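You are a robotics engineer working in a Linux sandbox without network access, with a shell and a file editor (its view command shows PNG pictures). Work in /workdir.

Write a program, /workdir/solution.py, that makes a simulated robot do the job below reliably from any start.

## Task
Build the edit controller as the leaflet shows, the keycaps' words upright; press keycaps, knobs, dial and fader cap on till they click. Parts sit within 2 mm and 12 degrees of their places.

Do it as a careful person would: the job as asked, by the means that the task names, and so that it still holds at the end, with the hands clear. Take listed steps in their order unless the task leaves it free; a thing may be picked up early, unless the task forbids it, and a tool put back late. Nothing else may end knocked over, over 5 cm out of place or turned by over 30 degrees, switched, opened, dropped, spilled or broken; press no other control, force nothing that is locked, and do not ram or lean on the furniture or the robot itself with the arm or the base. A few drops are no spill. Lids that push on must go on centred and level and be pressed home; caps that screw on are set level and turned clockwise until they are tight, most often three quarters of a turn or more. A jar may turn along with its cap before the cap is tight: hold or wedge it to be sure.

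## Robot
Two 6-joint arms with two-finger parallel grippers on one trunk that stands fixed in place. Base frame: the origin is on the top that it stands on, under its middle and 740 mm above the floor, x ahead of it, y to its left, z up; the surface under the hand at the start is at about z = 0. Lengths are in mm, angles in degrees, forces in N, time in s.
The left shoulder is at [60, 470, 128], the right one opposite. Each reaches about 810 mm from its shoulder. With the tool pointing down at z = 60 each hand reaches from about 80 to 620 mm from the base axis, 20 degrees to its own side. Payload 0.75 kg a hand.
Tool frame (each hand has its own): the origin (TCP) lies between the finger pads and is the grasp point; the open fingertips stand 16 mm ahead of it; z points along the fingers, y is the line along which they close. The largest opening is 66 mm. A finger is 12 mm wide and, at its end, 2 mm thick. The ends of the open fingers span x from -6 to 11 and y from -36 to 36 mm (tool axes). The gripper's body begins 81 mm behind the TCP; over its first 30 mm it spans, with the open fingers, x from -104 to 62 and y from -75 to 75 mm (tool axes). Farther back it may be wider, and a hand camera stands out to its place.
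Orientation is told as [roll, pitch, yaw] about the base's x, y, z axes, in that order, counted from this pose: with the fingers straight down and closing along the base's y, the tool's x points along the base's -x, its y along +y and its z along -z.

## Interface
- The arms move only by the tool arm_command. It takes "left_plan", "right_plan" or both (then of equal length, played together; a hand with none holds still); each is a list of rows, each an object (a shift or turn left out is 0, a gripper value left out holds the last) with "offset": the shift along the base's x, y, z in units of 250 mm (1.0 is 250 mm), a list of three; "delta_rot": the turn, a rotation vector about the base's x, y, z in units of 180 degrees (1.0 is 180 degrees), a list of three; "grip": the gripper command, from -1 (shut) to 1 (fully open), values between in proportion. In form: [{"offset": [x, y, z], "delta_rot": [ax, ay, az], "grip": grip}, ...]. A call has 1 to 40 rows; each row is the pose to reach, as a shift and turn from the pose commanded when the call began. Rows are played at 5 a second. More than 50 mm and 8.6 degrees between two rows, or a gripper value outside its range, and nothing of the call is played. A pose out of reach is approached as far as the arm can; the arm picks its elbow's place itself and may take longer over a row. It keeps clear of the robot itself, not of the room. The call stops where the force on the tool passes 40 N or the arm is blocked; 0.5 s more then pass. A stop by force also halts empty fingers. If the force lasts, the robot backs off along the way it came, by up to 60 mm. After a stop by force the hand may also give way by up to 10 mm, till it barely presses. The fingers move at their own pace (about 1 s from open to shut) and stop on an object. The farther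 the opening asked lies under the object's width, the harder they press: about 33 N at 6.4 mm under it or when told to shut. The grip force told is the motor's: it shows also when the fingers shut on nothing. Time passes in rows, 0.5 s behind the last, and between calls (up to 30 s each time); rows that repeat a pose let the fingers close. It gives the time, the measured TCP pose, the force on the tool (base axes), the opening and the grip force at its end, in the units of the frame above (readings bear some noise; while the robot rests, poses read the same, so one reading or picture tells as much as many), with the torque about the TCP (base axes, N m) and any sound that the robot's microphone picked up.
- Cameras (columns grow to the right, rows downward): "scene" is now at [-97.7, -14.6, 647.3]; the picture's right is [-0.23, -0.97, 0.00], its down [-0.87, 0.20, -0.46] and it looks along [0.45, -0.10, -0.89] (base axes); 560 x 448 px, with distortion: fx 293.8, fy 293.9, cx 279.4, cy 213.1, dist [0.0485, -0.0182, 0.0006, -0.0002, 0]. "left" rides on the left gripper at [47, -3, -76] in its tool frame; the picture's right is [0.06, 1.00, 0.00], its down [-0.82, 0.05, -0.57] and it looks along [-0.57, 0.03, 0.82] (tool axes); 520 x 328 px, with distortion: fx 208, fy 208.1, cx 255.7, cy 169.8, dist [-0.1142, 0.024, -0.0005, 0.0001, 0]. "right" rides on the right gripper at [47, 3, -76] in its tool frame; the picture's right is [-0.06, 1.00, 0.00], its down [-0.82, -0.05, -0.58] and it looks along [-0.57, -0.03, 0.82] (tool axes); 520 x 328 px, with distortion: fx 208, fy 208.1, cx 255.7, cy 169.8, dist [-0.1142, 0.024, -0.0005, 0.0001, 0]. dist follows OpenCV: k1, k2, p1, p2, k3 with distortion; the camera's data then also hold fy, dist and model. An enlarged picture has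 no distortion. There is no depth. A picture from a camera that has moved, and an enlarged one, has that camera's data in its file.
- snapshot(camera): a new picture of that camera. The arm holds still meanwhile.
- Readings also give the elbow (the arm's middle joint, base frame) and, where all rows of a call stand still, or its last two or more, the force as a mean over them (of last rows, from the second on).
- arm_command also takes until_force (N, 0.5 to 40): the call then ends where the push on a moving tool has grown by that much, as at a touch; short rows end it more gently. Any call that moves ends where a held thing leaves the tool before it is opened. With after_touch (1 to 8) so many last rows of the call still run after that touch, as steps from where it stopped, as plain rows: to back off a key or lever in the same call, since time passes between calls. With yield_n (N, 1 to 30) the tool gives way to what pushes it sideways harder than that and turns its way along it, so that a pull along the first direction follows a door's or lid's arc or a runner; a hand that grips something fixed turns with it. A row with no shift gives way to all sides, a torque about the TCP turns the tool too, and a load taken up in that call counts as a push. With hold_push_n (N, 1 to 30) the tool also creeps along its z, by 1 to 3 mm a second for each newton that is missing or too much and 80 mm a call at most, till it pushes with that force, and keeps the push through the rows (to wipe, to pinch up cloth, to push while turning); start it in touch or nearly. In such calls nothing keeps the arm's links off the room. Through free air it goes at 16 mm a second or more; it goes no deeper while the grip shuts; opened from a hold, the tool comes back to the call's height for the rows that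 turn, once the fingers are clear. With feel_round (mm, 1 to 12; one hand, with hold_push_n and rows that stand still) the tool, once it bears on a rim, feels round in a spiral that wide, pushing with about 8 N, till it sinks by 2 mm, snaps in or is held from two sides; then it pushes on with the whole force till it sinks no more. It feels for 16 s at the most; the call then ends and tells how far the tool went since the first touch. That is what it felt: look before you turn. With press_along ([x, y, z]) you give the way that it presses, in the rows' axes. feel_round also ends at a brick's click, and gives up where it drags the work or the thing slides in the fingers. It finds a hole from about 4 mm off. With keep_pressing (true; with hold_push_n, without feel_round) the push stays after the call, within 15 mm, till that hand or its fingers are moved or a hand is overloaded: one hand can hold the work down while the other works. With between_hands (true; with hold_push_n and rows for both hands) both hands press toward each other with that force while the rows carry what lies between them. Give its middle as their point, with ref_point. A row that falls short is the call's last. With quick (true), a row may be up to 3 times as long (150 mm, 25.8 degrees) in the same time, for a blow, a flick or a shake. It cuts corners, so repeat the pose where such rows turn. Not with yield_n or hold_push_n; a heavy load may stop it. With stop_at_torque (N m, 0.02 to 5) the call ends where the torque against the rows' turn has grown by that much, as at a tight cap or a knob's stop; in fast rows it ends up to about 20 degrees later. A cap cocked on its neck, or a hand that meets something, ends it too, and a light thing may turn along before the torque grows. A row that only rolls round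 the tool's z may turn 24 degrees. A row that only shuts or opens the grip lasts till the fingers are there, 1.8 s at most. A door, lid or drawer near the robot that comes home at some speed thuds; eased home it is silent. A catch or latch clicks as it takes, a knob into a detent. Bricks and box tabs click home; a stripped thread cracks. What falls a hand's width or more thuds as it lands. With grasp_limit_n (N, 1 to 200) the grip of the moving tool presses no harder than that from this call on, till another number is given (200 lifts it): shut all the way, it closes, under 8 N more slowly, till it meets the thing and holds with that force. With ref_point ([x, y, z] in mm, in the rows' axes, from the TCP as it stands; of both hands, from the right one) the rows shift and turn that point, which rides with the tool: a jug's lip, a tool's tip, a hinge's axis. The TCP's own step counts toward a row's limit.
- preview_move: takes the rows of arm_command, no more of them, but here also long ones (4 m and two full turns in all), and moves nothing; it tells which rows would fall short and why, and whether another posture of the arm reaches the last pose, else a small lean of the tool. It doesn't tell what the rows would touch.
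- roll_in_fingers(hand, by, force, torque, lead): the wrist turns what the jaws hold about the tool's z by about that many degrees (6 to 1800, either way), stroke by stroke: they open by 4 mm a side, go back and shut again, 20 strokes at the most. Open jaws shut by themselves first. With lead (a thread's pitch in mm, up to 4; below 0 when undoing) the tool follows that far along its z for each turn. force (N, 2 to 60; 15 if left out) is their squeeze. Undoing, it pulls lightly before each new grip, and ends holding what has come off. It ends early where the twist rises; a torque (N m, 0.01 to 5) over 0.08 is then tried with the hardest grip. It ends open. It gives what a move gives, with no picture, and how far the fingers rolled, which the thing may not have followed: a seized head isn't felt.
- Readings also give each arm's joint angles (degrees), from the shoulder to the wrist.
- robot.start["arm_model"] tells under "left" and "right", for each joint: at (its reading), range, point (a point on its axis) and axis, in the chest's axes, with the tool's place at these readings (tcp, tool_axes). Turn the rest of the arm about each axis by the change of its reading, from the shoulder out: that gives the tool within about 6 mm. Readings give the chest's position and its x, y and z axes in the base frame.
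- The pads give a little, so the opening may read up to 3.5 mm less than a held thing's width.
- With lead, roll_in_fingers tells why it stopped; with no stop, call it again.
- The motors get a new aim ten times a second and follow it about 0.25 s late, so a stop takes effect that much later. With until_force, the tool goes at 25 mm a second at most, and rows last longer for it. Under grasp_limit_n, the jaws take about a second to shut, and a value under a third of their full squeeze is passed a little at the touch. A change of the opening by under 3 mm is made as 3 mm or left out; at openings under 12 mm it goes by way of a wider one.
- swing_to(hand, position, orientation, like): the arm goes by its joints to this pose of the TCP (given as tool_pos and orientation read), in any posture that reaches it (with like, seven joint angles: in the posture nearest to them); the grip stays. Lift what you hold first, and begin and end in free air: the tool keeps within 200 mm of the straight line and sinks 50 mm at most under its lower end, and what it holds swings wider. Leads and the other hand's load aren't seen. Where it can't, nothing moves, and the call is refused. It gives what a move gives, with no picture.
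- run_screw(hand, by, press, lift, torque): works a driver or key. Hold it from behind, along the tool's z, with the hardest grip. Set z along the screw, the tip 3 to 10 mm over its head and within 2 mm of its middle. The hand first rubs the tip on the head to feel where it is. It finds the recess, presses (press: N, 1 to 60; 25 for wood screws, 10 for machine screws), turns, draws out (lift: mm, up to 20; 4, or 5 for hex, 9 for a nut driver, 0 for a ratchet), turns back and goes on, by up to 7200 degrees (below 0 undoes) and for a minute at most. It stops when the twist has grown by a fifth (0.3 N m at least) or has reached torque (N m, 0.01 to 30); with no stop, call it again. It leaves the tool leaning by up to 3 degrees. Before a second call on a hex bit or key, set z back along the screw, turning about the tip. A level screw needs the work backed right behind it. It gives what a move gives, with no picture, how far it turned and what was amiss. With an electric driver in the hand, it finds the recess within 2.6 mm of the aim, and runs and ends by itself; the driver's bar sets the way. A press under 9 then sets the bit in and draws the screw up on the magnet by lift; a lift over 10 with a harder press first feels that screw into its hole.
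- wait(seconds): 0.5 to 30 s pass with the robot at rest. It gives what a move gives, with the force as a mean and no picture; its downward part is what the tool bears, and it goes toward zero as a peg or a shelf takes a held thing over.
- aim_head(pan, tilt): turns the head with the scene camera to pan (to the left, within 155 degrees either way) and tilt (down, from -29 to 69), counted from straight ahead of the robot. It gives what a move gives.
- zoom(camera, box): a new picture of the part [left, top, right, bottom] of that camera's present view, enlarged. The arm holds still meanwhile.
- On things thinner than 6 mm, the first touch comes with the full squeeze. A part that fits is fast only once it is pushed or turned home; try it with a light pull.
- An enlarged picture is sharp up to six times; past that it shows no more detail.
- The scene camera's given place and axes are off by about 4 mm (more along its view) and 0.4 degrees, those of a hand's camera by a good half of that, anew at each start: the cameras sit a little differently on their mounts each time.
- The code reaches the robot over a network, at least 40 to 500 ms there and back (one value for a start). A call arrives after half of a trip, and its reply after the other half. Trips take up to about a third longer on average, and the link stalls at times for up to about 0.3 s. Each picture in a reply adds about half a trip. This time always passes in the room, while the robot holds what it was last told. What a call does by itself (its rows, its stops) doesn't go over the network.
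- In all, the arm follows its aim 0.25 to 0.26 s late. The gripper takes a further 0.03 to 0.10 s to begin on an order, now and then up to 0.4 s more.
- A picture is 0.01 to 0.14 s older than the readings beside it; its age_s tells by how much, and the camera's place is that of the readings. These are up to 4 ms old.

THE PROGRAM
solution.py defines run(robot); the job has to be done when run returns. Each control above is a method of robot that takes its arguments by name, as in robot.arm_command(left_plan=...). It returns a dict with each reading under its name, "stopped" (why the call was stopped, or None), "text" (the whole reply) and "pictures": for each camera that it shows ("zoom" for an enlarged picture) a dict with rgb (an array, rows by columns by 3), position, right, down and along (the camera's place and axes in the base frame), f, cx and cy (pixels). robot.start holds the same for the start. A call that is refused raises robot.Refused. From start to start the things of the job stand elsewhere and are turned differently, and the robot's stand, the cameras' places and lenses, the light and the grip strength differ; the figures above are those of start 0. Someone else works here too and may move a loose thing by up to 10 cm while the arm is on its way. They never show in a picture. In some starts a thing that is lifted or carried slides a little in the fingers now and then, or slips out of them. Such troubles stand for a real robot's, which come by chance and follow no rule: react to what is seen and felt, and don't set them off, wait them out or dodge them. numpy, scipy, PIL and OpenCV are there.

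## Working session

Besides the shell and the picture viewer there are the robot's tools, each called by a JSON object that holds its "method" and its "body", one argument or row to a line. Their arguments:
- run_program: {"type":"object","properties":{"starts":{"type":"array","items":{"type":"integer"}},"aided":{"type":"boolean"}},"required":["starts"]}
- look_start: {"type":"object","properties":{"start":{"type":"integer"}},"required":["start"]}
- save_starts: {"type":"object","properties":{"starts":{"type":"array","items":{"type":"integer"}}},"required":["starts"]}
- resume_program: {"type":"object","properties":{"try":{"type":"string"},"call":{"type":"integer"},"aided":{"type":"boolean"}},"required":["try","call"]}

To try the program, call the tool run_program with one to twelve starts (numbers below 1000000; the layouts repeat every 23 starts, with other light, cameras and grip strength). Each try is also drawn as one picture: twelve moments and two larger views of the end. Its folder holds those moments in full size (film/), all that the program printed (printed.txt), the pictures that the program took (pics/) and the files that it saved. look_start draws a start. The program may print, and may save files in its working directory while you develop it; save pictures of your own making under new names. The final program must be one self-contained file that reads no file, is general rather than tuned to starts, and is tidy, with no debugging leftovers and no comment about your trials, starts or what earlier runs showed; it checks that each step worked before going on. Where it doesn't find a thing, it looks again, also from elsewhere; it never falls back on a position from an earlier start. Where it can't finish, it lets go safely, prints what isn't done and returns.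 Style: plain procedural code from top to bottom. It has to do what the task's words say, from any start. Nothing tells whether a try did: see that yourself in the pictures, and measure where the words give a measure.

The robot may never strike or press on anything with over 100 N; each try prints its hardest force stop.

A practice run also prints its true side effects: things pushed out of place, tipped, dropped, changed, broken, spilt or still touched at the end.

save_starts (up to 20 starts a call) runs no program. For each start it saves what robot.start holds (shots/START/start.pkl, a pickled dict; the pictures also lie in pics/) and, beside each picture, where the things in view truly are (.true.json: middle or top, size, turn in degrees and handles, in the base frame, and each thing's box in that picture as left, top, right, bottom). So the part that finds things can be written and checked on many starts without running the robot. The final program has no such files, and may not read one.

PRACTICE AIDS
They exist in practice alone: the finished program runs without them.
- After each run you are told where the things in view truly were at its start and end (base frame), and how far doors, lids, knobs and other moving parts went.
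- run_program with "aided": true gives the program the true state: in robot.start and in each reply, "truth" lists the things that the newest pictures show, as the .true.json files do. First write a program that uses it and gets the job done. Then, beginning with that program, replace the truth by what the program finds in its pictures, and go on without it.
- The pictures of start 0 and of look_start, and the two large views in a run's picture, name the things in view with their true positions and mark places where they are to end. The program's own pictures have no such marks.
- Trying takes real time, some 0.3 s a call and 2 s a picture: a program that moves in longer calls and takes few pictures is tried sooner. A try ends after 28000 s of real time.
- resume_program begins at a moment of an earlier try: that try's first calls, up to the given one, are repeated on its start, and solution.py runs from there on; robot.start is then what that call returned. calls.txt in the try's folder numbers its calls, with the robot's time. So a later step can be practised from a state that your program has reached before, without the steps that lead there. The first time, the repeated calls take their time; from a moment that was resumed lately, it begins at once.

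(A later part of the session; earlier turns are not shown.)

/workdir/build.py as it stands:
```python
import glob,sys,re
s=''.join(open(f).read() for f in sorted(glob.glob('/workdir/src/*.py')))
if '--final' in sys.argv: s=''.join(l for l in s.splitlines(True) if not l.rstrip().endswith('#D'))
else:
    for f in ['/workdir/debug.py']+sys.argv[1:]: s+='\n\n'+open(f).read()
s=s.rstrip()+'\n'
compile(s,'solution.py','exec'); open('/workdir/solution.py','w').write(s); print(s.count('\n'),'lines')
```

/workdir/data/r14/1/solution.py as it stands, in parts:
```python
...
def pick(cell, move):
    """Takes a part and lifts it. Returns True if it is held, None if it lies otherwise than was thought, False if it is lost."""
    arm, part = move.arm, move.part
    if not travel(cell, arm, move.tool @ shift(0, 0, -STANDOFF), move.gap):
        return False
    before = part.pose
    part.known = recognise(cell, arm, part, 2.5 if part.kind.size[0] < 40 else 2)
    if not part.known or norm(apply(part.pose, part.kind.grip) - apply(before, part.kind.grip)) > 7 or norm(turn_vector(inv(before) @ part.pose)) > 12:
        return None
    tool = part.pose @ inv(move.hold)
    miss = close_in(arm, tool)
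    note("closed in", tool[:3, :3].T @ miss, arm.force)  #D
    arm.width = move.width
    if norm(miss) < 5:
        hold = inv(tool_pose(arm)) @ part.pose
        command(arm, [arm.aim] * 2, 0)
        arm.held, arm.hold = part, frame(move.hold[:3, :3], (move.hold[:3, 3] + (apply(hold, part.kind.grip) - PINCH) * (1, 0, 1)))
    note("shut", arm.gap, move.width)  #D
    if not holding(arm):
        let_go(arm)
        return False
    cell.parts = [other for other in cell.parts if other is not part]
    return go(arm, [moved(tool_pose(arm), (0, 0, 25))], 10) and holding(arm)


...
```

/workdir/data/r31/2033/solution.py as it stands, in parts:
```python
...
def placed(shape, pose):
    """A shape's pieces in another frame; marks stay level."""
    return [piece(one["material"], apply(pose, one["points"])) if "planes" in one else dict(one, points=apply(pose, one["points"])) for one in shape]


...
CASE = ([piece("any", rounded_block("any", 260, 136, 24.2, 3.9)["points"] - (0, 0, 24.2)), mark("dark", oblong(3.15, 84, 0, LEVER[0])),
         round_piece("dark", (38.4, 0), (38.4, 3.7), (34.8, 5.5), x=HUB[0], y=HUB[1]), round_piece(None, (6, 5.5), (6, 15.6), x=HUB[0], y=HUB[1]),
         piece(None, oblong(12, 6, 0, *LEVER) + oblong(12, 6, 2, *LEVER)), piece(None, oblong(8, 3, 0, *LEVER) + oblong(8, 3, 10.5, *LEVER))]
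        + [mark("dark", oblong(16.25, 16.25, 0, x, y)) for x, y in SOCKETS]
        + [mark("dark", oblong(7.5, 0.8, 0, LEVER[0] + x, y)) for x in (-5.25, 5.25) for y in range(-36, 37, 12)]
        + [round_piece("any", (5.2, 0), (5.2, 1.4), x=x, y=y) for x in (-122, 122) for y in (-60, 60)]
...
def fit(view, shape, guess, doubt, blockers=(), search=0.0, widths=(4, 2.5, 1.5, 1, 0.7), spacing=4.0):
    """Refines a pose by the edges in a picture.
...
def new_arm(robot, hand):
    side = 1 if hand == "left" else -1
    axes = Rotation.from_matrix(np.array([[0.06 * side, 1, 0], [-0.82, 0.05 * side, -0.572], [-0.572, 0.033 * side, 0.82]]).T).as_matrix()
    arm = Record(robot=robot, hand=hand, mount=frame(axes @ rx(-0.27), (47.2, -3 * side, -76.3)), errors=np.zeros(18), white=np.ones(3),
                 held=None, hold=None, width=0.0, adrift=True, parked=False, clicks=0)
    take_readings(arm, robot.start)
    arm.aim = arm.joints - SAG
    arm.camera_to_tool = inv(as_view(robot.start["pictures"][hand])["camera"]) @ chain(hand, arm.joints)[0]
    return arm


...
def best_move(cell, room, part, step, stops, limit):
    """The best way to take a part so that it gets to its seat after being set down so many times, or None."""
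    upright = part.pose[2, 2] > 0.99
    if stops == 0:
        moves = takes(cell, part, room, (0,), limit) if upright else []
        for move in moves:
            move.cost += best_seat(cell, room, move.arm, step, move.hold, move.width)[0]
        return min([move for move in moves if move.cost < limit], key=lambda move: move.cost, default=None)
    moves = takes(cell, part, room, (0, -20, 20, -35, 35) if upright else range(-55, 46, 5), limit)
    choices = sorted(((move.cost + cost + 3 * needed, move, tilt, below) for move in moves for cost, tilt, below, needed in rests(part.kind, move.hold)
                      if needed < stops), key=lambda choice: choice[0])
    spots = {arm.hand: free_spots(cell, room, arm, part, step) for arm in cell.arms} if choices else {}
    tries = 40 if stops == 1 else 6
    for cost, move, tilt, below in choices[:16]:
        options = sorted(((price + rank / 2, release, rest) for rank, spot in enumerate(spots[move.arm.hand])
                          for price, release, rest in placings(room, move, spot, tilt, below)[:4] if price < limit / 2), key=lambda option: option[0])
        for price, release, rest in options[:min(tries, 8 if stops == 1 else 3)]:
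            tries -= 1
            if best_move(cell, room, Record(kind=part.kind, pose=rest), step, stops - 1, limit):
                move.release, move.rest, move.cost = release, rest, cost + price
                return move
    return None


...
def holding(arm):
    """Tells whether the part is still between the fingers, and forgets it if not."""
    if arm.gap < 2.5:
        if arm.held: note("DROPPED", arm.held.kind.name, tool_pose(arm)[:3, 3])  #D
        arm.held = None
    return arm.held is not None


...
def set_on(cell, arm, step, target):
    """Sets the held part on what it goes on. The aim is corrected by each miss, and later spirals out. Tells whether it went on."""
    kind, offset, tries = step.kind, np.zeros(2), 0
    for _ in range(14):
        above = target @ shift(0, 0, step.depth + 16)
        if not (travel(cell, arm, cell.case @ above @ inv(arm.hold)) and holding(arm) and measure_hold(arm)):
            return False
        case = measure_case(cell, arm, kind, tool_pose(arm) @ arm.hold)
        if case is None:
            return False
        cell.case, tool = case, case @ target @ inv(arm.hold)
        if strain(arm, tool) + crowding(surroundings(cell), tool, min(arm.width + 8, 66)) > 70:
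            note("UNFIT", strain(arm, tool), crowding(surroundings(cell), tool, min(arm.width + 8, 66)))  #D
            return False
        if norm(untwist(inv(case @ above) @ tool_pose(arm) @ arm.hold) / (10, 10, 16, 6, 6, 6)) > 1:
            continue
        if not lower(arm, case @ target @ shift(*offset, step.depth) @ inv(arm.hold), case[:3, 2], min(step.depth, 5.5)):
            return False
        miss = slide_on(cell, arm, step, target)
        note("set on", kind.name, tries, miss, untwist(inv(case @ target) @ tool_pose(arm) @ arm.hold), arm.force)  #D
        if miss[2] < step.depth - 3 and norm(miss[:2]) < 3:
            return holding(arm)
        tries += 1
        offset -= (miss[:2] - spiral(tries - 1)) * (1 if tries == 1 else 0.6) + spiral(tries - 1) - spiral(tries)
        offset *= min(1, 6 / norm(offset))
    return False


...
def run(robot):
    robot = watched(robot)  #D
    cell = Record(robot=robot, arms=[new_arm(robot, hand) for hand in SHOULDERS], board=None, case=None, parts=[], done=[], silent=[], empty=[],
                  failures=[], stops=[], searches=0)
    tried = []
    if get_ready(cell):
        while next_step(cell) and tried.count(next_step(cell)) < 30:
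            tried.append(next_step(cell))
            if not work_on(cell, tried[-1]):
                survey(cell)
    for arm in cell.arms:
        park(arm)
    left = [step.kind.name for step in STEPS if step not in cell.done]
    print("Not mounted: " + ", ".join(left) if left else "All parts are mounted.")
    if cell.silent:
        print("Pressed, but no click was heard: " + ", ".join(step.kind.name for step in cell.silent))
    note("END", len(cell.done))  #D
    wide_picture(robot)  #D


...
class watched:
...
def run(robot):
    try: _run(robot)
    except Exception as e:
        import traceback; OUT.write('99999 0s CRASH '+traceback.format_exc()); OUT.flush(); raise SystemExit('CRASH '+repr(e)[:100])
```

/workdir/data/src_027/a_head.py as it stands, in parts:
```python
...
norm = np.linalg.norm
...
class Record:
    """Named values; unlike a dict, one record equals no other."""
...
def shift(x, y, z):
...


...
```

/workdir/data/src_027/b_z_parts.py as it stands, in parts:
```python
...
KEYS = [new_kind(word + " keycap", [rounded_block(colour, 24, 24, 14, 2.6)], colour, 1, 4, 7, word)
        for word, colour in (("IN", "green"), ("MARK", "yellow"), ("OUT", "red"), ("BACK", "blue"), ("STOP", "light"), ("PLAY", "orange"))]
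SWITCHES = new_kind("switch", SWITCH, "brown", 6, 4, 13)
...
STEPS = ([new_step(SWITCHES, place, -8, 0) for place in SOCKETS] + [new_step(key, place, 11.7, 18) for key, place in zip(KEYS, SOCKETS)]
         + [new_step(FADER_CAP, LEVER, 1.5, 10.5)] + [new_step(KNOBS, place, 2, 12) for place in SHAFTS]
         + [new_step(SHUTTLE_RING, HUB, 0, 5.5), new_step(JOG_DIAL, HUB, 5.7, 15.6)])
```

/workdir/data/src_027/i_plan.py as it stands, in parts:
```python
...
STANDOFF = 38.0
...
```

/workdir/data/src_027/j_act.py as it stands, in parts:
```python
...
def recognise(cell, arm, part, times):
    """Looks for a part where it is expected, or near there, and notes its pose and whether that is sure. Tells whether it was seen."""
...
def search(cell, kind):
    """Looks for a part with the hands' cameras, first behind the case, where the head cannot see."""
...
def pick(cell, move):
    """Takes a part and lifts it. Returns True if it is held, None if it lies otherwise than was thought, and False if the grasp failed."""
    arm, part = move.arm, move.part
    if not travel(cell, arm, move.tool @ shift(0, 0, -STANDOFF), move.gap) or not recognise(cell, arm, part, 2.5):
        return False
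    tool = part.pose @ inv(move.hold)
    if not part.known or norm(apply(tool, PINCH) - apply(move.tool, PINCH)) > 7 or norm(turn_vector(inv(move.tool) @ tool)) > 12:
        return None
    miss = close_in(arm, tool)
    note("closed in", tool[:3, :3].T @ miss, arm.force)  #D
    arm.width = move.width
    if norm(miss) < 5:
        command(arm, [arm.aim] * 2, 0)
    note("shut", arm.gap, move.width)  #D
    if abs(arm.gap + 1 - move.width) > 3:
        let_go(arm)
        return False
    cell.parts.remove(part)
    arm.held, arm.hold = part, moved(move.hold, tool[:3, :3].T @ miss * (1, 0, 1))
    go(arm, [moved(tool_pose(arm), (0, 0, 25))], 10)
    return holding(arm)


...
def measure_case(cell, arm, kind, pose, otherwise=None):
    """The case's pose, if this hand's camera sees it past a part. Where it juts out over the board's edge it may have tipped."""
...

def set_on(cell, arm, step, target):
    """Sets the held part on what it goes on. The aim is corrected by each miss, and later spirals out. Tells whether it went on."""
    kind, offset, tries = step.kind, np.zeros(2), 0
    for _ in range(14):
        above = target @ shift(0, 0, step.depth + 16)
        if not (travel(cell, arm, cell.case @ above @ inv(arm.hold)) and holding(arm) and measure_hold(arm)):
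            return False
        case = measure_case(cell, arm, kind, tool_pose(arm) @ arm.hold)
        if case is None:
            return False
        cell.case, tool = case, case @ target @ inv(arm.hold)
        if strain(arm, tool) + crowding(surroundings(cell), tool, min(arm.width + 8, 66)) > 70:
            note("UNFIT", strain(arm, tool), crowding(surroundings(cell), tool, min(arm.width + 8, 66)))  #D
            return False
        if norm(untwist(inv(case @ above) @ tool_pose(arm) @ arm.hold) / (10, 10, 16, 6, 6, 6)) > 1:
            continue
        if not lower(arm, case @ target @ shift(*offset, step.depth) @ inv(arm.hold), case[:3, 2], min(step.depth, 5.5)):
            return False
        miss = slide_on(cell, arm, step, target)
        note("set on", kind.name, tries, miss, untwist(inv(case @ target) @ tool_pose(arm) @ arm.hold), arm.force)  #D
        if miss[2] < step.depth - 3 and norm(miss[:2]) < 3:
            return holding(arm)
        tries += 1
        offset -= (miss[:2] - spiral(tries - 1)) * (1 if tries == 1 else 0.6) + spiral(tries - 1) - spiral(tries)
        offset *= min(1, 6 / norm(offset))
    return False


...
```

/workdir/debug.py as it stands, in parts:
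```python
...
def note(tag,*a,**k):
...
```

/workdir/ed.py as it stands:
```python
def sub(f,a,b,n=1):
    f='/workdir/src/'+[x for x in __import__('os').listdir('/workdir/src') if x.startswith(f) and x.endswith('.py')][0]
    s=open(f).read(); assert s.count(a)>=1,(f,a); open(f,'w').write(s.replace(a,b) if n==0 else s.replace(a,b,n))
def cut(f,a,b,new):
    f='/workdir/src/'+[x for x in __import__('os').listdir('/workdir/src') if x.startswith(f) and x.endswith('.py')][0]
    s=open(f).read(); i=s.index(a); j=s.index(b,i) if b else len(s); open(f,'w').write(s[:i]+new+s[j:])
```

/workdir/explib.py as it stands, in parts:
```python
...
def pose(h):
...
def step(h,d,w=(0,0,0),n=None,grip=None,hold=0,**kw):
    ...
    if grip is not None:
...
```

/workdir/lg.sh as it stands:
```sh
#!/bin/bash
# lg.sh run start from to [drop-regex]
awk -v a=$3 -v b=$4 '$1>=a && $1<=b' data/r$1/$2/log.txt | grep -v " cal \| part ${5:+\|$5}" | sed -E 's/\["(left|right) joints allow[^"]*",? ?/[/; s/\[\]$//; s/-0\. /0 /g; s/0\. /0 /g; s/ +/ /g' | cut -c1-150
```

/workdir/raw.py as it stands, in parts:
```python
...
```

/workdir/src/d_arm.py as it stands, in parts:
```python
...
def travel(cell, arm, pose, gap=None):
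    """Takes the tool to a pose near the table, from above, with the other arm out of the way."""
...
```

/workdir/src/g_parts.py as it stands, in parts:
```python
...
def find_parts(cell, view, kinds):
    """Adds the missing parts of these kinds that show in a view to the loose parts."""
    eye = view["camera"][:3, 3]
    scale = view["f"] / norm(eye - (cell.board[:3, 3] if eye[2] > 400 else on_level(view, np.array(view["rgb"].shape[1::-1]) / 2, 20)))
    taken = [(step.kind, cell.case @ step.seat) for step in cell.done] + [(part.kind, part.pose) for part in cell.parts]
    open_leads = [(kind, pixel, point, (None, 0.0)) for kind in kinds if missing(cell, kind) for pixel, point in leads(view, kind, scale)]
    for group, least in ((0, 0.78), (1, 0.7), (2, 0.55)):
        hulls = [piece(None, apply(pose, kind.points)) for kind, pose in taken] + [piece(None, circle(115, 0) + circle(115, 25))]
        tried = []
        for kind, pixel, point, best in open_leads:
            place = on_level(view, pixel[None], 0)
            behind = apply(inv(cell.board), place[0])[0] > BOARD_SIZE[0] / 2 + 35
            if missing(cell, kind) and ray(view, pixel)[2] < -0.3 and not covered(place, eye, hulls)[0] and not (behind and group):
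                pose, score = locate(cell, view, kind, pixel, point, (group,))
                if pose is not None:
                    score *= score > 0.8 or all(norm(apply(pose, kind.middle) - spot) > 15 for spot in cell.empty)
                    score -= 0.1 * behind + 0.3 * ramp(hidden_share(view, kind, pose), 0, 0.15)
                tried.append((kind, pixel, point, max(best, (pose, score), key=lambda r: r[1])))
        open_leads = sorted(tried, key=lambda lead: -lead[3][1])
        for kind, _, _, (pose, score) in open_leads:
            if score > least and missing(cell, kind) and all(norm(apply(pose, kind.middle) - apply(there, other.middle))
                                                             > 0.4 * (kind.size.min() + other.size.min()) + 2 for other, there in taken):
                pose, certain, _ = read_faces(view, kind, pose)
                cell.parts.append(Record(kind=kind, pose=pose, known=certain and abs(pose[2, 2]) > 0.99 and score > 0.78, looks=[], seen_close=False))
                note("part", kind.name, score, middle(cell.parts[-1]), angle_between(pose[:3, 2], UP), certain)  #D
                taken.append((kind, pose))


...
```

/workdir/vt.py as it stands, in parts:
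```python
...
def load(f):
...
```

```bash
cd /workdir; cp -r src data/src_031; python3 - <<'EOF'
from ed import *
sub('g_parts','''known=certain and abs(pose[2, 2]) > 0.99 and score > 0.78, looks=[], seen_close=False))''',
 '''known=certain and abs(pose[2, 2]) > 0.99 and score > 0.78, looks=[], seen_close=False,
                                         socket=None))''')
sub('j_act','''    if not travel(cell, arm, move.tool @ shift(0, 0, -STANDOFF), move.gap) or not recognise(cell, arm, part, 2.5):
        return False
''','''    if not travel(cell, arm, move.tool @ shift(0, 0, -STANDOFF), move.gap):
        return False
    if part.socket is not None:
        part.pose, part.socket = measure_case(cell, arm, part.kind, part.pose, cell.case) @ part.socket, None
    elif not recognise(cell, arm, part, 2.5):
        return False
''')
sub('j_act','''def set_on(cell, arm, step, target):
    """Sets the held part on what it goes on. The aim is corrected by each miss, and later spirals out. Tells whether it went on."""
    kind, offset, tries = step.kind, np.zeros(2), 0
''','''def redo_switch(cell, step):
    """Counts the switch under a keycap as a loose part again, so that it is lifted out and set in anew."""
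    switch = STEPS[KEYS.index(step.kind)]
    note("COCKED", step.kind.name)  #D
    cell.done.remove(switch)
    cell.parts.append(Record(kind=SWITCHES, pose=cell.case @ switch.seat, known=True, looks=[], seen_close=True, socket=switch.seat))


def set_on(cell, arm, step, target):
    """Sets the held part on what it goes on. The aim is corrected by each miss, and later spirals out. Tells whether it went on.

    A keycap that keeps bearing higher than the stem's top shows that its switch has cocked in the socket.
    """
    kind, offset, tries, high = step.kind, np.zeros(2), 0, 0
''')
sub('j_act','''        tries += 1
        offset -=''','''        tries, high = tries + 1, (high + 1) * (miss[2] > step.depth + 1.6)
        if kind.word and high == 3:
            redo_switch(cell, step)
            return False
        offset -=''')
EOF
grep -n "Record(kind" src/*.py | cut -c1-170; cat debug.py; sed -n 495,512p data/r31/2038/calls.txt; cat src/e_calibrate.py | sed -n '/def calibrate/,$p'
```

```text
src/b_z_parts.py:56:    return Record(kind=kind, seat=shift(*place, height), depth=entry - height, clicks=kind not in (SWITCHES, SHUTTLE_RING))
src/g_parts.py:161:                cell.parts.append(Record(kind=kind, pose=pose, known=certain and abs(pose[2, 2]) > 0.99 and score > 0.78, looks=[], seen_close=False,
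src/i_plan.py:167:            if best_move(cell, room, Record(kind=part.kind, pose=rest), step, stops - 1, limit):
src/j_act.py:218:    cell.parts.append(Record(kind=SWITCHES, pose=cell.case @ switch.seat, known=True, looks=[], seen_close=True, socket=switch.seat))
src/j_act.py:278:    cost, arm, tool, _ = lookout(cell, Record(kind=step.kind, pose=cell.case @ step.seat, looks=[]))
import pickle,time
np.set_printoptions(precision=1,suppress=True,linewidth=200)
CALLS=[0]; CLOCK=[0.0]; LOG=[]; OUT=open('log.txt','w')
def note(tag,*a,**k):
    f=lambda x:f'{x:.2f}' if isinstance(x,(float,np.floating)) else str(x).replace('  ',' ').replace('[ ','[')
    line=f'{CALLS[0]} {CLOCK[0]:.0f}s {tag} '+' '.join(map(f,a))
    OUT.write(line+'\n'); OUT.flush()
    if tag in('END','FAIL'): print(line)
    if 'view' in k: k['view']={x:y for x,y in k['view'].items() if x not in('rgb','blockers')}
    if k: LOG.append(dict(k,tag=tag,args=a,call=CALLS[0])); pickle.dump(LOG,open('log.pkl','wb'))
def heard(arm):
    return [l for l in arm.reply['text'].split('\n') if not l.startswith(('left_','right_','chest','head','time','stops so'))] or ''
class watched:
    def __init__(s,r): s.r=r; s.start=r.start; s.Refused=r.Refused
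    def __getattr__(s,n):
        def call(**k):
            CALLS[0]+=1; rep=getattr(s.r,n)(**k); CLOCK[0]=rep.get('time',CLOCK[0]) or CLOCK[0]
            x=[l for l in rep['text'].split('\n') if 'sound' in l or 'heard' in l]
            if x: note('SOUND',x,[a for a in rep if 'ound' in a or 'heard' in a])
            return rep
        return call
_run=run
def run(robot):
    try: _run(robot)
    except Exception as e:
        import traceback; OUT.write('99999 0s CRASH '+traceback.format_exc()); OUT.flush(); raise SystemExit('CRASH '+repr(e)[:100])
495 912.3 s zoom
496 916.8 s arm_command
497 917.2 s zoom
498 921.3 s arm_command
499 925.4 s arm_command
500 927.0 s arm_command
501 928.5 s arm_command
502 930.2 s arm_command
503 932.1 s arm_command
504 932.5 s zoom
505 934.5 s arm_command
506 935.0 s zoom
507 937.8 s arm_command
508 939.5 s arm_command
509 941.3 s arm_command
510 944.6 s arm_command
511 945.0 s zoom
512 945.7 s zoom
def calibrate(cell, arm, turned):
    """Looks at the case from several sides. Tells whether enough of the views agree on the arm's errors."""
    case, sightings = cell.case, []
    arm.errors, arm.white = np.zeros(18), np.ones(3)
    for other in cell.arms:
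        park(other)
    for yaw, lean, distance in ((0, (-10, 0), 250), (-50, (-25, 15), 220), (-110, (-5, 0), 210), (-60, (8, -18), 230), (10, (-25, -20), 200),
                                (60, (5, 15), 220), (115, (-15, 0), 230), (50, (0, 0), 200)):
        pose = viewpoint(arm, case[:3, 3], yaw + turned, lean, distance)
        if pose is None:
            continue
        go(arm, [pose], gap=66)
        view = look(arm, case[:3, 3], 1.2)
        guesses = [(case @ frame(rz(angle)), 30) for angle in (-4, 0, 4)] * (len(sightings) < 3) + [(case, 14), (case, 4)]
        found, score, spread = max((fit(view, CASE, guess, [10, 10, 10, 3, 3, 3], view["blockers"], search, (8, 5, 3, 2, 1.5, 1, 0.7, 0.7), 3)
                                    for guess, search in guesses), key=lambda r: r[1])
        note("cal", arm.hand, score, untwist(inv(case) @ found))  #D
        if score > 0.7:
            weights = inv(np.linalg.cholesky(9 * spread + np.diag([0.4, 0.4, 0.4, 0.15, 0.15, 0.15]) ** 2))
            sightings.append((arm.joints, inv(view["camera"]) @ found, weights))
            arm.errors, misses = fit_errors(arm, sightings, case)
            arm.white = arm.white * case_colour(view, found) ** (1 / len(sightings))
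    while len(sightings) > 5 and misses.max() > 3.5:
        del sightings[misses.argmax()]
        arm.errors, misses = fit_errors(arm, sightings, case)
    note("calibrated", arm.hand, len(sightings), misses if sightings else 0, arm.errors)  #D
    return len(sightings) >= 5 and misses.max() < 5
```

```bash
cd /workdir; python3 - <<'EOF'
from ed import *
sub('g_parts','''                cell.parts.append(Record(kind=kind, pose=pose, known=certain and abs(pose[2, 2]) > 0.99 and score > 0.78, looks=[], seen_close=False,
                                         socket=None))''','''                known = certain and abs(pose[2, 2]) > 0.99 and score > 0.78
                cell.parts.append(Record(kind=kind, pose=pose, known=known, looks=[], seen_close=False, socket=None))''')
EOF
cat > mk_resume.py <<'EOF'
import sys,subprocess
n=int(sys.argv[1]); subprocess.run(['python3','build.py'])
s=open('solution.py').read()
s=s.replace('done=[], silent','done=STEPS[:%d], silent'%n)
s=s.replace('fit(view, CASE, guess, [10, 10, 10, 3, 3, 3]','fit(view, CASE + [one for step in cell.done for one in placed(step.kind.shape, step.seat)], guess, [10, 10, 10, 3, 3, 3]')
s=s.replace('    robot = watched(robot)  #D\n','''    robot = watched(robot)  #D
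    pics = {h: robot.snapshot(camera=h) for h in ("left", "right", "scene")}
    robot.start = {**robot.wait(seconds=0.5), "pictures": {h: pics[h]["pictures"][h] for h in pics}}
''')
open('solution.py','w').write(s)
EOF
python3 mk_resume.py 10; grep -n "robot.start" solution.py | cut -c1-150
```

```text
1724 lines
472:    take_readings(arm, robot.start)
474:    arm.camera_to_tool = inv(as_view(robot.start["pictures"][hand])["camera"]) @ chain(hand, arm.joints)[0]
652:    given = arm.robot.start["pictures"][arm.hand]
1682:    robot.start = {**robot.wait(seconds=0.5), "pictures": {h: pics[h]["pictures"][h] for h in pics}}
```

{"method": "resume_program", "body": {
  "try": "031_start2038",
  "call": 504
}}

```text
start 2038: the program ran to its end; ended at 2089 s after 658 calls; force stops 0; side effects: none; picture: runs/032_start2038/film.png
truly, at the start (base frame, mm): controller case middle [179.0, -58.0, 32.0], turned -93.0 degrees; key switch middle [150.0, 133.0, 9.0], turned 93.0 degrees; key switch middle [218.0, 176.0, 28.0], turned -29.0 degrees; key switch middle [245.0, 257.0, 28.0], turned -77.0 degrees; key switch middle [342.0, -111.0, 28.0], turned -75.0 degrees; key switch middle [262.0, 200.0, 28.0], turned 138.0 degrees; key switch middle [302.0, 245.0, 28.0], turned -153.0 degrees; shuttle ring middle [350.0, -250.0, 21.0], turned -90.0 degrees; keycap middle [332.0, -162.0, 22.0], turned -164.0 degrees; keycap middle [306.0, -47.0, 22.0], turned 104.0 degrees; keycap middle [217.0, -241.0, 22.0], turned 94.0 degrees; keycap middle [280.0, -300.0, 22.0], turned -136.0 degrees; keycap middle [273.0, -235.0, 22.0], turned -82.0 degrees; keycap middle [192.0, -327.0, 22.0], turned -13.0 degrees; jog dial middle [342.0, -340.0, 25.0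], turned -90.0 degrees; encoder knob middle [318.0, 112.0, 24.0], turned 139.0 degrees
truly, at the end (base frame, mm): controller case middle [172.0, -60.0, 31.0], turned -91.0 degrees; shuttle ring middle [147.0, -145.0, 38.0], turned -58.0 degrees; keycap middle [195.0, 40.0, 59.0], turned -91.0 degrees; keycap middle [195.0, 4.0, 59.0], turned -91.0 degrees; keycap middle [194.0, -32.0, 59.0], turned -91.0 degrees; keycap middle [144.0, 41.0, 51.0], turned -91.0 degrees; keycap middle [143.0, 5.0, 51.0], turned -91.0 degrees; keycap middle [143.0, -31.0, 51.0], turned -91.0 degrees; jog dial middle [145.0, -144.0, 48.0], turned -60.0 degrees; encoder knob middle [211.0, -168.0, 53.0], turned 172.0 degrees; encoder knob middle [212.0, -124.0, 53.0], turned 86.0 degrees; fader cap middle [177.0, -78.0, 47.0], turned 88.0 degrees; edit controller leaflet middle [556.0, -407.0, 133.0], turned -89.0 degrees
All parts are mounted.
645 2081s END 17
```

```bash
cd /workdir; mkdir -p data/r32; cp -r runs/032_start2038 data/r32/2038; ./lg.sh 32 2038 0 330 "closing\|faces\|CREEP\| case \|press \| hold " | cut -c1-130 | head -90
```

```text
24 946s survey 0.94 [176.6 -55.1 37.7 7.8 -7. -91.3] [292. -46. 15. 0 0 0.3]
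40 994s calibrated left 8 [0.6 0.1 0.3 1. 0.6 0.3 0.3 0.4] [0.5 -0.1 0.3 -1.2 -1.1 2.2 -2.7 0 -0.4 -0.1 -0.3 -0.1 -2.4 3.1 3.6 0 0
57 1034s calibrated right 8 [0.7 0.9 0.6 0.5 0.6 0.9 0.6 0.8] [-0.3 -0.3 0 2.4 -0.6 0.6 -3.9 -0.5 -2.3 0 -0.1 0.1 1.6 0.4 1.1 0.1 
71 1039s survey 0.94 [176.6 -55.1 37.7 7.8 -7. -91.3] [292. -46. 15. 0 0 0.3]
71 1039s still switch 0.53
71 1039s still switch 0.74
71 1039s MOVE STOP keycap right 0.15 [254. -258. 36.1] 0.00 40.00 None
73 1054s see STOP keycap 1.00 [-0.2 -0.2 1. 0 0 0.1]
74 1057s closed in [1.3 1. 0.3] [1. 0.1 2.2]
75 1058s shut 23.20 24.00
81 1070s set on STOP keycap 0 [-2.4 -2. 8.8] [-2.2 -2. 8.8 -0.1 1.3 -0.1] [-0.9 3.3 9.5]
86 1078s set on STOP keycap 1 [0.5 -0.2 9.2] [0.2 -0.1 9.2 -0.2 1.4 -0.3] [-1.3 2.1 9.5]
91 1086s set on STOP keycap 2 [1.2 -0.4 7.5] [1.5 -0.4 7.4 -0.3 1.1 -0.2] [-0.9 1. 8.2]
96 1094s set on STOP keycap 3 [0.6 1. 7.2] [0.6 1. 7.4 -0.2 1.1 -0.2] [-1.2 3.4 10.2]
101 1102s set on STOP keycap 4 [-0.4 -0.2 6.4] [-0.5 -0.2 6.6 -0.4 1. -0.2] [-1.3 0.5 8.3]
109 1113s set on STOP keycap 5 [2.3 -1.2 7.1] [2.4 -1.2 7.1 -0.1 0.7 -0.1] [-1.6 2.8 9.3]
114 1121s set on STOP keycap 6 [-1. 2.3 6.8] [-0.7 2.1 7.1 -0.2 1. -0.2] [-1.9 -0.7 7.1]
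119 1130s set on STOP keycap 7 [-2.4 -1.9 8.6] [-2.4 -1.8 9. -0.3 1.3 -0.2] [-1.2 5.9 9.3]
124 1138s set on STOP keycap 8 [2.3 -0.2 7.4] [2.5 -0.1 7.6 -0.2 1. -0.1] [-0.7 1.4 8.7]
129 1146s set on STOP keycap 9 [-2.1 1.1 7.2] [-1.7 0.6 7.5 -0.2 1.1 -0.1] [-2.1 1. 7.4]
134 1154s set on STOP keycap 10 [0.8 -2.1 6.3] [1. -2. 6.5 0 1. 0.2] [-1.2 5.1 9.8]
139 1163s set on STOP keycap 11 [-0.6 1.5 8.5] [-0.6 1.5 8.3 -0.3 1.3 -0.1] [-0.9 3. 11.5]
142 1165s TROUBLE True
157 1171s survey 0.94 [176.2 -55.2 37.6 7.8 -7. -91.2] [292. -46. 15. 0 0 0.3]
157 1171s still switch 0.54
157 1171s still switch 0.75
162 1192s set on STOP keycap 0 [-2.1 -2.2 7.1] [-2. -2.2 7.1 -0.2 1.3 -0.2] [-0.8 5.8 10.6]
167 1201s set on STOP keycap 1 [2.2 0 6.8] [2.1 0.1 7.1 -0.2 0.9 -0.3] [-1. 1.6 6.9]
172 1209s set on STOP keycap 2 [0.4 0.2 6.5] [0.3 0.3 6.7 -0.1 1. -0.1] [-1.4 0.6 8.1]
177 1218s set on STOP keycap 3 [1.6 -0.3 6.8] [1.5 -0.3 6.9 -0.1 0.8 -0.2] [-0.8 -0.6 7.2]
182 1226s set on STOP keycap 4 [-4.8 0.5 8.4] [-4.5 0.5 8.5 0 1.5 -0.2] [-0.6 5.9 11.8]
187 1235s set on STOP keycap 5 [2.3 -1.1 6.9] [2.2 -1.2 7.1 -0.3 1.1 -0.1] [-0.6 2.9 8.6]
195 1246s set on STOP keycap 6 [1.1 1.7 7. ] [1.2 2. 7.4 -0.1 1. -0.2] [-1.5 1.3 9.4]
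200 1254s set on STOP keycap 7 [-1.3 -0.9 6.2] [-1.3 -0.8 6.1 -0.3 1.1 -0.3] [-1. 3.2 9.8]
205 1262s set on STOP keycap 8 [0.1 0.8 8.3] [0 0.6 8.3 0 1.4 -0.3] [0.2 3.2 10.3]
210 1271s set on STOP keycap 9 [-0.6 0.8 6.6] [-0.5 0.8 6.9 0 1.1 -0.2] [-1.7 3.7 11.5]
218 1282s set on STOP keycap 10 [1.2 -2.3 6.8] [1.4 -2.3 6.8 -0.1 1. -0.2] [-0.9 2.2 9.5]
223 1290s set on STOP keycap 11 [1.1 1.3 6.4] [1.2 1.3 6.3 -0.2 0.9 -0.1] [0.3 1.9 6.9]
223 1290s PUT ASIDE STOP keycap 18
225 1298s set down [1.5 0.9 1.4] [0.4 0.3 1.3]
229 1304s see STOP keycap 1.00 [-1.7 -0.6 1. 0 0 0 ]
229 1304s MOVE STOP keycap right 0.15 [255.5 -255.2 37. ] -0.00 40.00 None
231 1306s see STOP keycap 1.00 [-0.2 0.2 0.2 0 0 -0.1]
232 1309s closed in [0.7 0.5 -0.3] [0.1 0.9 2.2]
233 1311s shut 23.20 24.00
239 1322s set on STOP keycap 0 [-2.5 -2.9 8.9] [-2.7 -2.9 9. -0.1 1.6 -0.1] [-0.9 4.8 11.7]
244 1332s set on STOP keycap 1 [1.5 -0.5 6.1] [1.8 -0.3 6.4 -0.1 1. -0.2] [-0.4 4. 9.2]
249 1340s set on STOP keycap 2 [1.4 0.6 8.2] [1.3 0.6 8.6 -0.3 0.8 -0.3] [-2.3 -3.6 9.6]
254 1349s set on STOP keycap 3 [0.7 1.3 9. ] [0.5 1.5 9.1 -0.2 1.1 -0.1] [-0.6 2.9 8.9]
259 1357s set on STOP keycap 4 [-0.3 -0.2 6.9] [-0.7 0 7.1 -0.3 1. -0.2] [-1.2 1.1 8.3]
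264 1365s set on STOP keycap 5 [-0.4 0.1 8.9] [-0.5 0.1 9.1 -0.3 1.3 -0.2] [-1.5 0.3 9.2]
269 1374s set on STOP keycap 6 [-1.2 1.7 9.2] [-1.1 1.9 9.2 -0.1 1.3 -0.2] [-1.2 1.5 10.1]
274 1382s set on STOP keycap 7 [-0.6 -1.4 9.2] [-0.6 -1.1 9.2 -0.2 1.2 -0.2] [-1. 1.4 6.5]
274 1382s COCKED STOP keycap
274 1382s TROUBLE True
289 1389s survey 0.91 [175.6 -55.3 37.5 7.8 -7.1 -91. ] [292. -46. 15. 0 0 0.3]
289 1389s still switch 0.79
289 1389s PUT ASIDE STOP keycap 18
292 1409s set down [-0.3 -0.5 1.9] [1.8 2.2 -0.9]
296 1414s see STOP keycap 1.00 [-0.9 -0.2 1.3 0 0 -0.3]
296 1414s MOVE switch left 1.26 [147.7 5. 52.4] 0.00 34.00 [115. 145. 0.]
302 1429s closed in [0 -0.8 0.6] [-0.1 -1.1 1.5]
303 1430s shut 16.70 18.00
306 1437s STOP left stopped in row 8 (left hand): the held thing left the tool; the commanded pose is now the measured one [116.4 
306 1437s set down [0.7 -2.7 13.7] [-0.1 -1. 1.6]
310 1442s see switch 0.12 [5.1 -3.7 -1.2 0 -0.1 -1.1]
310 1442s locate 0 0 None
310 1442s inspect switch left 0.07
314 1447s see switch 0.12 [3.3 -8.5 0.1 0 0 -0.9]
314 1447s locate 0 0 None
314 1447s inspect switch right 1.04
318 1457s see switch 0.13 [5.1 -3.5 -1. 0.3 0.2 9.4]
318 1457s locate 0 0 None
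318 1457s EMPTY switch [115.3 142. 13. ]
```

```bash
cd /workdir; ./lg.sh 32 2038 319 480 "closing\|faces\|CREEP\| case \|press \| hold \|closed in\|survey" | cut -c1-120 | head -50; python3 raw.py 32 2038 301,310,314 2>&1 | tail -1; grep -n "zoom" data/r32/2038/calls.txt | sed -n 1,3p; sed -n 800,812p data/r32/2038/calls.txt
```

```text
333 1463s still switch 0.78
333 1463s inspect switch left 1.84
336 1508s see switch 0.80 [0.3 3. -0.4 3.8 2.6 1.4]
336 1508s locate 1 0.73 [0.2 3.3 -0.5 6. -1.6 91.5]
336 1508s MOVE switch left 3.36 [101.7 110.2 25.2] 0.00 34.00 [112.7 157.8 9. ]
338 1513s see switch 0.72 [0.1 0 0.2 -1.9 -2.2 -2. ]
340 1518s shut 16.70 18.00
343 1528s set down [0.5 -1.8 2.7] [-0.9 -1.6 7. ]
347 1533s see switch 0.72 [0.2 3.1 2.5 2.4 -0.3 0.2]
347 1533s MOVE switch left 6.69 [118.1 130.8 21.7] 30.00 34.00 [85. 175. 0.]
349 1536s see switch 0.77 [-0.2 -1.1 0.2 -2. 0 -0.5]
352 1543s shut 16.70 18.00
356 1555s set down [2.6 -2.1 3.2] [1.5 0.7 10.3]
360 1560s see switch 0.78 [1.8 3.2 1.6 -0.2 0.3 -0.7]
360 1560s MOVE switch left 1.08 [92.7 168.4 28.6] -0.00 34.00 None
362 1566s see switch 0.86 [-0.4 0.5 1. 0.2 -0.9 0.3]
364 1570s shut 16.70 18.00
370 1581s set on switch 0 [1.7 1.6 8.2] [1.7 1.8 8.1 0.4 -0.8 -0.3] [-2.3 -0.1 8.5]
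376 1591s set on switch 1 [-0.3 -0.1 2.9] [-0.6 -0.1 2.8 0.3 -0.5 -0.2] [0.5 -3.8 3. ]
382 1598s after switch 0.79 [-0.4 -0.1 0.3 0.2 -0.5 -0.2]
382 1598s MOVE STOP keycap right 0.15 [252.9 -257.6 37.3] -0.00 40.00 None
386 1608s see STOP keycap 1.00 [0.1 0.2 0 0 0 -0.1]
388 1612s shut 23.20 24.00
394 1624s set on STOP keycap 0 [0.6 -3.7 6.5] [1.2 -3.7 6.7 -0.3 0.6 0.1] [-1.1 0.8 8. ]
399 1632s set on STOP keycap 1 [1. -0.4 2. ] [0.9 -0.4 2.2 -0.4 0.5 0.1] [-0.5 2.1 3. ]
405 1639s after STOP keycap 0.93 [0.8 -0.3 2.3 -0.2 -0.4 -0.1]
411 1653s PRESS AGAIN STOP keycap [2.1 -4.4]
417 1663s SOUND ['heard: snap'] ['heard']
419 1668s MOVE PLAY keycap right 0.67 [191.9 -323.8 36.1] 0.00 40.00 None
421 1672s see PLAY keycap 0.99 [0.9 0.5 1.1 0 0 -0.1]
423 1676s shut 23.20 24.00
429 1688s set on PLAY keycap 0 [1. -3.8 6.2] [1.1 -3.5 6.2 -0.3 0.8 0.1] [-0.9 1.6 6.6]
434 1696s set on PLAY keycap 1 [-1.5 0.7 6.3] [-1.1 0.5 6.3 -0.2 0.7 0.1] [-0.1 2.3 9.7]
439 1704s set on PLAY keycap 2 [2. -0.6 2.2] [2.1 -0.7 2.2 -0.2 0.1 0.2] [-0.6 -0.6 2.4]
445 1712s after PLAY keycap 0.98 [0.1 -0.6 1.7 0.1 0 -0.2]
453 1729s PRESS AGAIN PLAY keycap [2.3 -4.2]
461 1743s SOUND ['heard: snap'] ['heard']
463 1748s inspect fader cap left 0.01
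467 1756s see fader cap 0.81 [-0.1 -1.6 -1.8 1. 0 0.3]
467 1756s MOVE fader cap left 0.50 [237.4 107.2 35.6] 0.00 40.00 None
469 1759s see fader cap 0.82 [-0.3 0.8 0.7 0.6 0.1 -0.1]
471 1763s shut 23.40 24.00
477 1775s set on fader cap 0 [0.3 0 4.2] [0.5 0.1 4.3 -0.2 0.5 -0.3] [0.6 -3.8 3.3]
ValueError: 301 is not in list
9:9 12.2 s zoom
10:10 12.8 s zoom
11:11 13.4 s zoom
800 1414.9 s zoom
801 1416.6 s arm_command
802 1418.7 s arm_command
803 1422.9 s arm_command
804 1423.4 s zoom
805 1426.1 s arm_command
806 1428.7 s arm_command
807 1430.5 s arm_command
808 1432.2 s arm_command
809 1434.7 s arm_command
810 1437.0 s arm_command
811 1438.6 s arm_command
812 1440.5 s arm_command
```

```bash
cd /workdir; cat > t_carry.py <<'EOF'
import glob,re,numpy as np
def nums(s): return [float(x) for x in re.findall(r'-?\d+\.\d*',s)]
pairs={'keycap':[],'switch':[],'knob':[]}
for f in sorted(glob.glob('data/r2[6-9]/*/log.txt')+glob.glob('data/r3[01]/*/log.txt')):
    seq=[];hand=None
    for l in open(f).read().split('\n'):
        if ' MOVE ' in l: hand='left' if ' left ' in l else 'right'
        m=re.search(r'set on ([a-zA-Z ]+) (\d+) ',l)
        if m:
            v=nums(l[m.end():])
            if m.group(2)=='0': seq.append([m.group(1).split()[-1],hand,v[:3],0])
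            else: seq[-1][3]=int(m.group(2))
    for a,b in zip(seq,seq[1:]):
        if a[0]==b[0] and a[1]==b[1] and a[0] in pairs: pairs[a[0]].append(a[2][:2]+[a[3]]+b[2][:2]+[b[3]])
for k,p in pairs.items():
    p=np.array(p); fa=p[:,2]>0; fb=p[:,5]>0
    print(k,len(p),'P(fail)',fb.mean().round(2),'P(fail|prev fail)',fb[fa].mean().round(2),'P(fail|prev ok)',fb[~fa].mean().round(2))
    q=p[fa]; a,b=q[:,:2],q[:,3:5]
    g=(a*b).sum()/(a*a).sum(); print('  gain',g.round(2),'rms b',np.sqrt((b**2).sum(1).mean()).round(2),'resid',np.sqrt(((b-g*a)**2).sum(1).mean()).round(2))
    q=p[fa&fb]; a,b=q[:,:2],q[:,3:5]
    g=(a*b).sum()/(a*a).sum(); print('  both fail gain',g.round(2),'rms b',np.sqrt((b**2).sum(1).mean()).round(2),'resid',np.sqrt(((b-g*a)**2).sum(1).mean()).round(2))
EOF
python3 t_carry.py
```

```text
keycap 321 P(fail) 0.53 P(fail|prev fail) 0.68 P(fail|prev ok) 0.35
  gain 0.58 rms b 2.35 resid 1.77
  both fail gain 0.73 rms b 2.72 resid 1.82
switch 306 P(fail) 0.37 P(fail|prev fail) 0.58 P(fail|prev ok) 0.22
  gain 0.3 rms b 1.76 resid 1.62
  both fail gain 0.46 rms b 2.29 resid 2.01
knob 67 P(fail) 0.43 P(fail|prev fail) 0.75 P(fail|prev ok) 0.26
  gain 0.49 rms b 2.58 resid 2.11
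  both fail gain 0.57 rms b 2.97 resid 2.32
```

```bash
cd /workdir; cat > t_carry2.py <<'EOF'
import glob,re,pickle,numpy as np
def nums(s): return [float(x) for x in re.findall(r'-?\d+\.\d*',s)]
SH=dict(left=np.array([60,470.]),right=np.array([60,-470.]))
runs=[]
for f in sorted(glob.glob('data/r2[6-9]/*/log.txt')+glob.glob('data/r3[01]/*/log.txt')):
    E={e['call']:e for e in pickle.load(open(f[:-3]+'pkl','rb')) if e['tag']=='case'}
    seq=[];hand=None
    for l in open(f).read().split('\n'):
        if ' MOVE ' in l: hand='left' if ' left ' in l else 'right'
        m=re.search(r'set on ([a-zA-Z ]+) (\d+) ',l)
        if m:
            v=nums(l[m.end():]); e=E[int(l.split()[0])]
            if m.group(2)=='0':
                w=e['hiding'][:2,:2]@np.array(v[:2]); T=e['tool']; d=T[:2,3]-SH[hand]; r=np.linalg.norm(d); d/=r
                seq.append(dict(kind=m.group(1).split()[-1],hand=hand,w=w,rt=np.array([w@d,d[0]*w[1]-d[1]*w[0]]),t=T[:2,:2].T@w,n=0,r=r,yaw=np.degrees(np.arctan2(d[0]*T[1,0]-d[1]*T[0,0],d@T[:2,0])),tilt=e['guess'][:2,2]@d, T=T))
            else: seq[-1]['n']=int(m.group(2))
    runs.append(seq)
pickle.dump(runs,open('/tmp/carry.pkl','wb'))
for same in (True,False):
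  for key in ('w','rt','t'):
    A,B=[],[]
    for seq in runs:
        last={}
        for s in seq:
            a=last.get(s['hand'])
            if a and a['n'] and (a['kind']==s['kind'])==same: A.append(a[key]);B.append(s[key])
            last[s['hand']]=s
    a,b=np.array(A),np.array(B); g=(a*b).sum()/(a*a).sum()
    print(same,key,len(a),'gain',g.round(2),np.sqrt((b**2).sum(1).mean()).round(2),np.sqrt(((b-g*a)**2).sum(1).mean()).round(2))
al=[s for q in runs for s in q]
for k in ('switch','keycap','knob','cap','ring','dial'):
    for h in SH:
        x=[s for s in al if s['kind']==k and s['hand']==h]
        if len(x)>5: print(k,h,len(x),'fail',np.mean([s['n']>0 for s in x]).round(2),'rt',np.mean([s['rt'] for s in x if s['n']],0).round(1),np.std([s['rt'] for s in x if s['n']],0).round(1),'tool',np.mean([s['t'] for s in x if s['n']],0).round(1))
x=[s for s in al if s['kind']=='keycap']
for lo,hi in ((0,350),(350,420),(420,480),(480,540),(540,700)):
    y=[s for s in x if lo<=s['r']<hi]; print(lo,len(y),np.mean([s['n']>0 for s in y]).round(2),np.mean([s['rt'] for s in y],0).round(1),np.std([s['rt'] for s in y],0).round(1))
EOF
python3 t_carry2.py 2>&1 | grep -v Warn
```

```text
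True w 345 gain 0.58 2.16 1.59
True rt 345 gain 0.57 2.16 1.59
True t 345 gain 0.55 2.15 1.65
False w 154 gain 0.67 2.38 1.69
False rt 154 gain 0.67 2.38 1.69
False t 154 gain 0.63 2.38 1.78
switch left 283 fail 0.35 rt [ 0.4 -0.7] [1.4 1.4] tool [-0.6 -0.2]
switch right 153 fail 0.48 rt [ 1.4 -0.1] [1.1 1.7] tool [-1.5 -0.3]
keycap left 41 fail 0.32 rt [ 1.2 -0.2] [0.9 1.1] tool [-0.5  0.1]
keycap right 398 fail 0.56 rt [ 0.2 -0. ] [1.7 2. ] tool [-0.   0.1]
knob left 58 fail 0.33 rt [-1.   0.7] [1.5 1.6] tool [1.  0.7]
knob right 84 fail 0.46 rt [1.1 0.7] [1.7 1.9] tool [-1.2  0.6]
cap left 49 fail 0.55 rt [-0.2 -0.9] [1.4 1.5] tool [ 0.  -0.5]
cap right 22 fail 0.36 rt [ 0.9 -0.5] [1.2 1.4] tool [-0.3 -0.8]
ring right 71 fail 0.48 rt [0.5 0.7] [1.9 2. ] tool [-0.6  0.8]
dial right 71 fail 0.55 rt [0.5 0.1] [1.8 1.9] tool [-0.5  0.1]
0 9 0.89 [1.5 0.3] [1.9 2.1]
350 78 0.67 [-0.1 -0.2] [1.7 1.6]
420 116 0.44 [-0.5  0. ] [1.3 1.4]
480 183 0.52 [-0.4  0.3] [1.2 1.4]
540 53 0.57 [-0.5 -0.4] [1.5 1.4]
```

```bash
cd /workdir; cat > t_carry3.py <<'EOF'
import glob,re,pickle,numpy as np
def nums(s): return [float(x) for x in re.findall(r'-?\d+\.\d*',s)]
A,B,C=[],[],[]
for f in sorted(glob.glob('data/r2[6-9]/*/log.txt')+glob.glob('data/r3[01]/*/log.txt')):
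    first=None;prev=None
    for l in open(f).read().split('\n'):
        m=re.search(r'set on ([a-zA-Z ]+) (\d+) ',l)
        if m:
            if m.group(2)=='0': first=nums(l[m.end():])[:2] if 'keycap' in m.group(1) else None; n=0
            else: n=1
        if ' press ' in l and first is not None:
            p=nums(l.split(' press ')[1])[:2]; A.append(np.array(first)*n);B.append(p); first=None
            if prev is not None: C.append(prev+p)
            prev=p
a,b=np.array(A),np.array(B); g=(a*b).sum()/(a*a).sum(); print(len(a),g,np.sqrt((b**2).sum(1).mean()),np.sqrt(((b-g*a)**2).sum(1).mean()))
c=np.array(C);a,b=c[:,:2],c[:,2:]; g=(a*b).sum()/(a*a).sum(); print(len(a),g,np.sqrt((b**2).sum(1).mean()),np.sqrt(((b-g*a)**2).sum(1).mean()))
EOF
python3 t_carry3.py
```

```text
423 0.14643121889230118 1.7872876553931007 1.7657320939870398
351 0.6165291322830709 1.755926067144159 1.3677349158576522
```

```bash
cd /workdir; python3 - <<'EOF'
from ed import *
sub('j_act','''    """Sets the held part on what it goes on. The aim is corrected by each miss, and later spirals out. Tells whether it went on.

    A keycap that keeps bearing higher than the stem's top shows that its switch has cocked in the socket.
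    """
    kind, offset, tries, high = step.kind, np.zeros(2), 0, 0
''','''    """Sets the held part on what it goes on, and tells whether it went on.

    The aim is corrected by each miss, and later spirals out; most of the correction is kept for the arm's next part.
    A keycap that bears higher than the stem's top, or keeps failing, shows that its switch has cocked in the socket.
    """
    kind, axes = step.kind, (cell.case @ target)[:2, :2]
    offset, tries, high = axes.T @ arm.correction, 0, 0
''')
sub('j_act','''        if miss[2] < step.depth - 3 and norm(miss[:2]) < 3:
            return holding(arm)
        tries, high = tries + 1, (high + 1) * (miss[2] > step.depth + 1.6)
        if kind.word and high == 3:
''','''        if miss[2] < step.depth - 3 and norm(miss[:2]) < 3:
            arm.correction = np.clip(0.4 * arm.correction + 0.6 * axes @ offset, -2.5, 2.5)
            return holding(arm)
        tries, high = tries + 1, high + int(miss[2] > step.depth + 1.6)
        if kind.word and (high == 2 or tries == 8):
''')
sub('d_arm','held=None, hold=None, width=0.0, adrift=True','held=None, hold=None, width=0.0, correction=np.zeros(2), adrift=True')
sub('i_plan','upright = part.pose[2, 2] > 0.99','upright = part.pose[2, 2] > 0.98')
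EOF
python3 build.py && cp solution.py data/solution_033.py && timeout 280 python3 t_mock.py 6 12 2>&1 | tail -12; python3 -c "
print([(s,s%23) for s in range(2070,2140) if s%23 in (14,18)])"
```

```text
1727 lines
Traceback (most recent call last):
  File "all", line 1690, in run
  File "all", line 1657, in work_on
  File "all", line 1361, in pick
AttributeError: 'Record' object has no attribute 'socket'
10 0 0.03 0 {'MOVE': 1}
Traceback (most recent call last):
  File "all", line 1690, in run
  File "all", line 1657, in work_on
  File "all", line 1361, in pick
AttributeError: 'Record' object has no attribute 'socket'
11 3 0.08 0 {'MOVE': 1}
[(2084, 14), (2088, 18), (2107, 14), (2111, 18), (2130, 14), (2134, 18)]
```

```bash
cd /workdir; grep -n "seen_close" t_mock.py | cut -c1-200; sed -i 's/seen_close=False/seen_close=False,socket=None/' t_mock.py; timeout 400 python3 t_mock.py 6 12 2>&1 | tail -12
```

```text
38:            cell.parts.append(Record(kind=k,pose=pose,known=rng.random()>.2,looks=[],seen_close=False))
6 15 0 4 {'MOVE': 26, 'END': 1}
All parts are mounted.
7 16 0.03 3 {'MOVE': 21, 'PRESS AGAIN': 1, 'MISSED': 1, 'LOOK AT SEAT': 1, 'END': 1}
All parts are mounted.
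8 18 0.08 4 {'MOVE': 25, 'STOP': 3, 'SHORT': 1, 'MISSED': 2, 'search': 1, 'PRESS AGAIN': 2, 'END': 1}
slow plan 40 PLAY keycap 1 [ 264.66 -207.85   21.98] 0.9999992469782386 [  4.29 227.68 -27.54] [ 261.48   20.41   44.35    1.4    -2.02 -178.21] 11 11.448994486558554
All parts are mounted.
9 21 0 43 {'MOVE': 20, 'END': 1}
All parts are mounted.
10 0 0.03 4 {'MOVE': 29, 'MISSED': 3, 'STOP': 2, 'search': 1, 'SHORT': 1, 'END': 1}
All parts are mounted.
11 3 0.08 5 {'MOVE': 29, 'MISSED': 3, 'STOP': 4, 'TROUBLE': 1, 'search': 3, 'PRESS AGAIN': 5, 'END': 1}
```

```bash
cd /workdir; python3 mk_resume.py 10
```

```text
1727 lines
```

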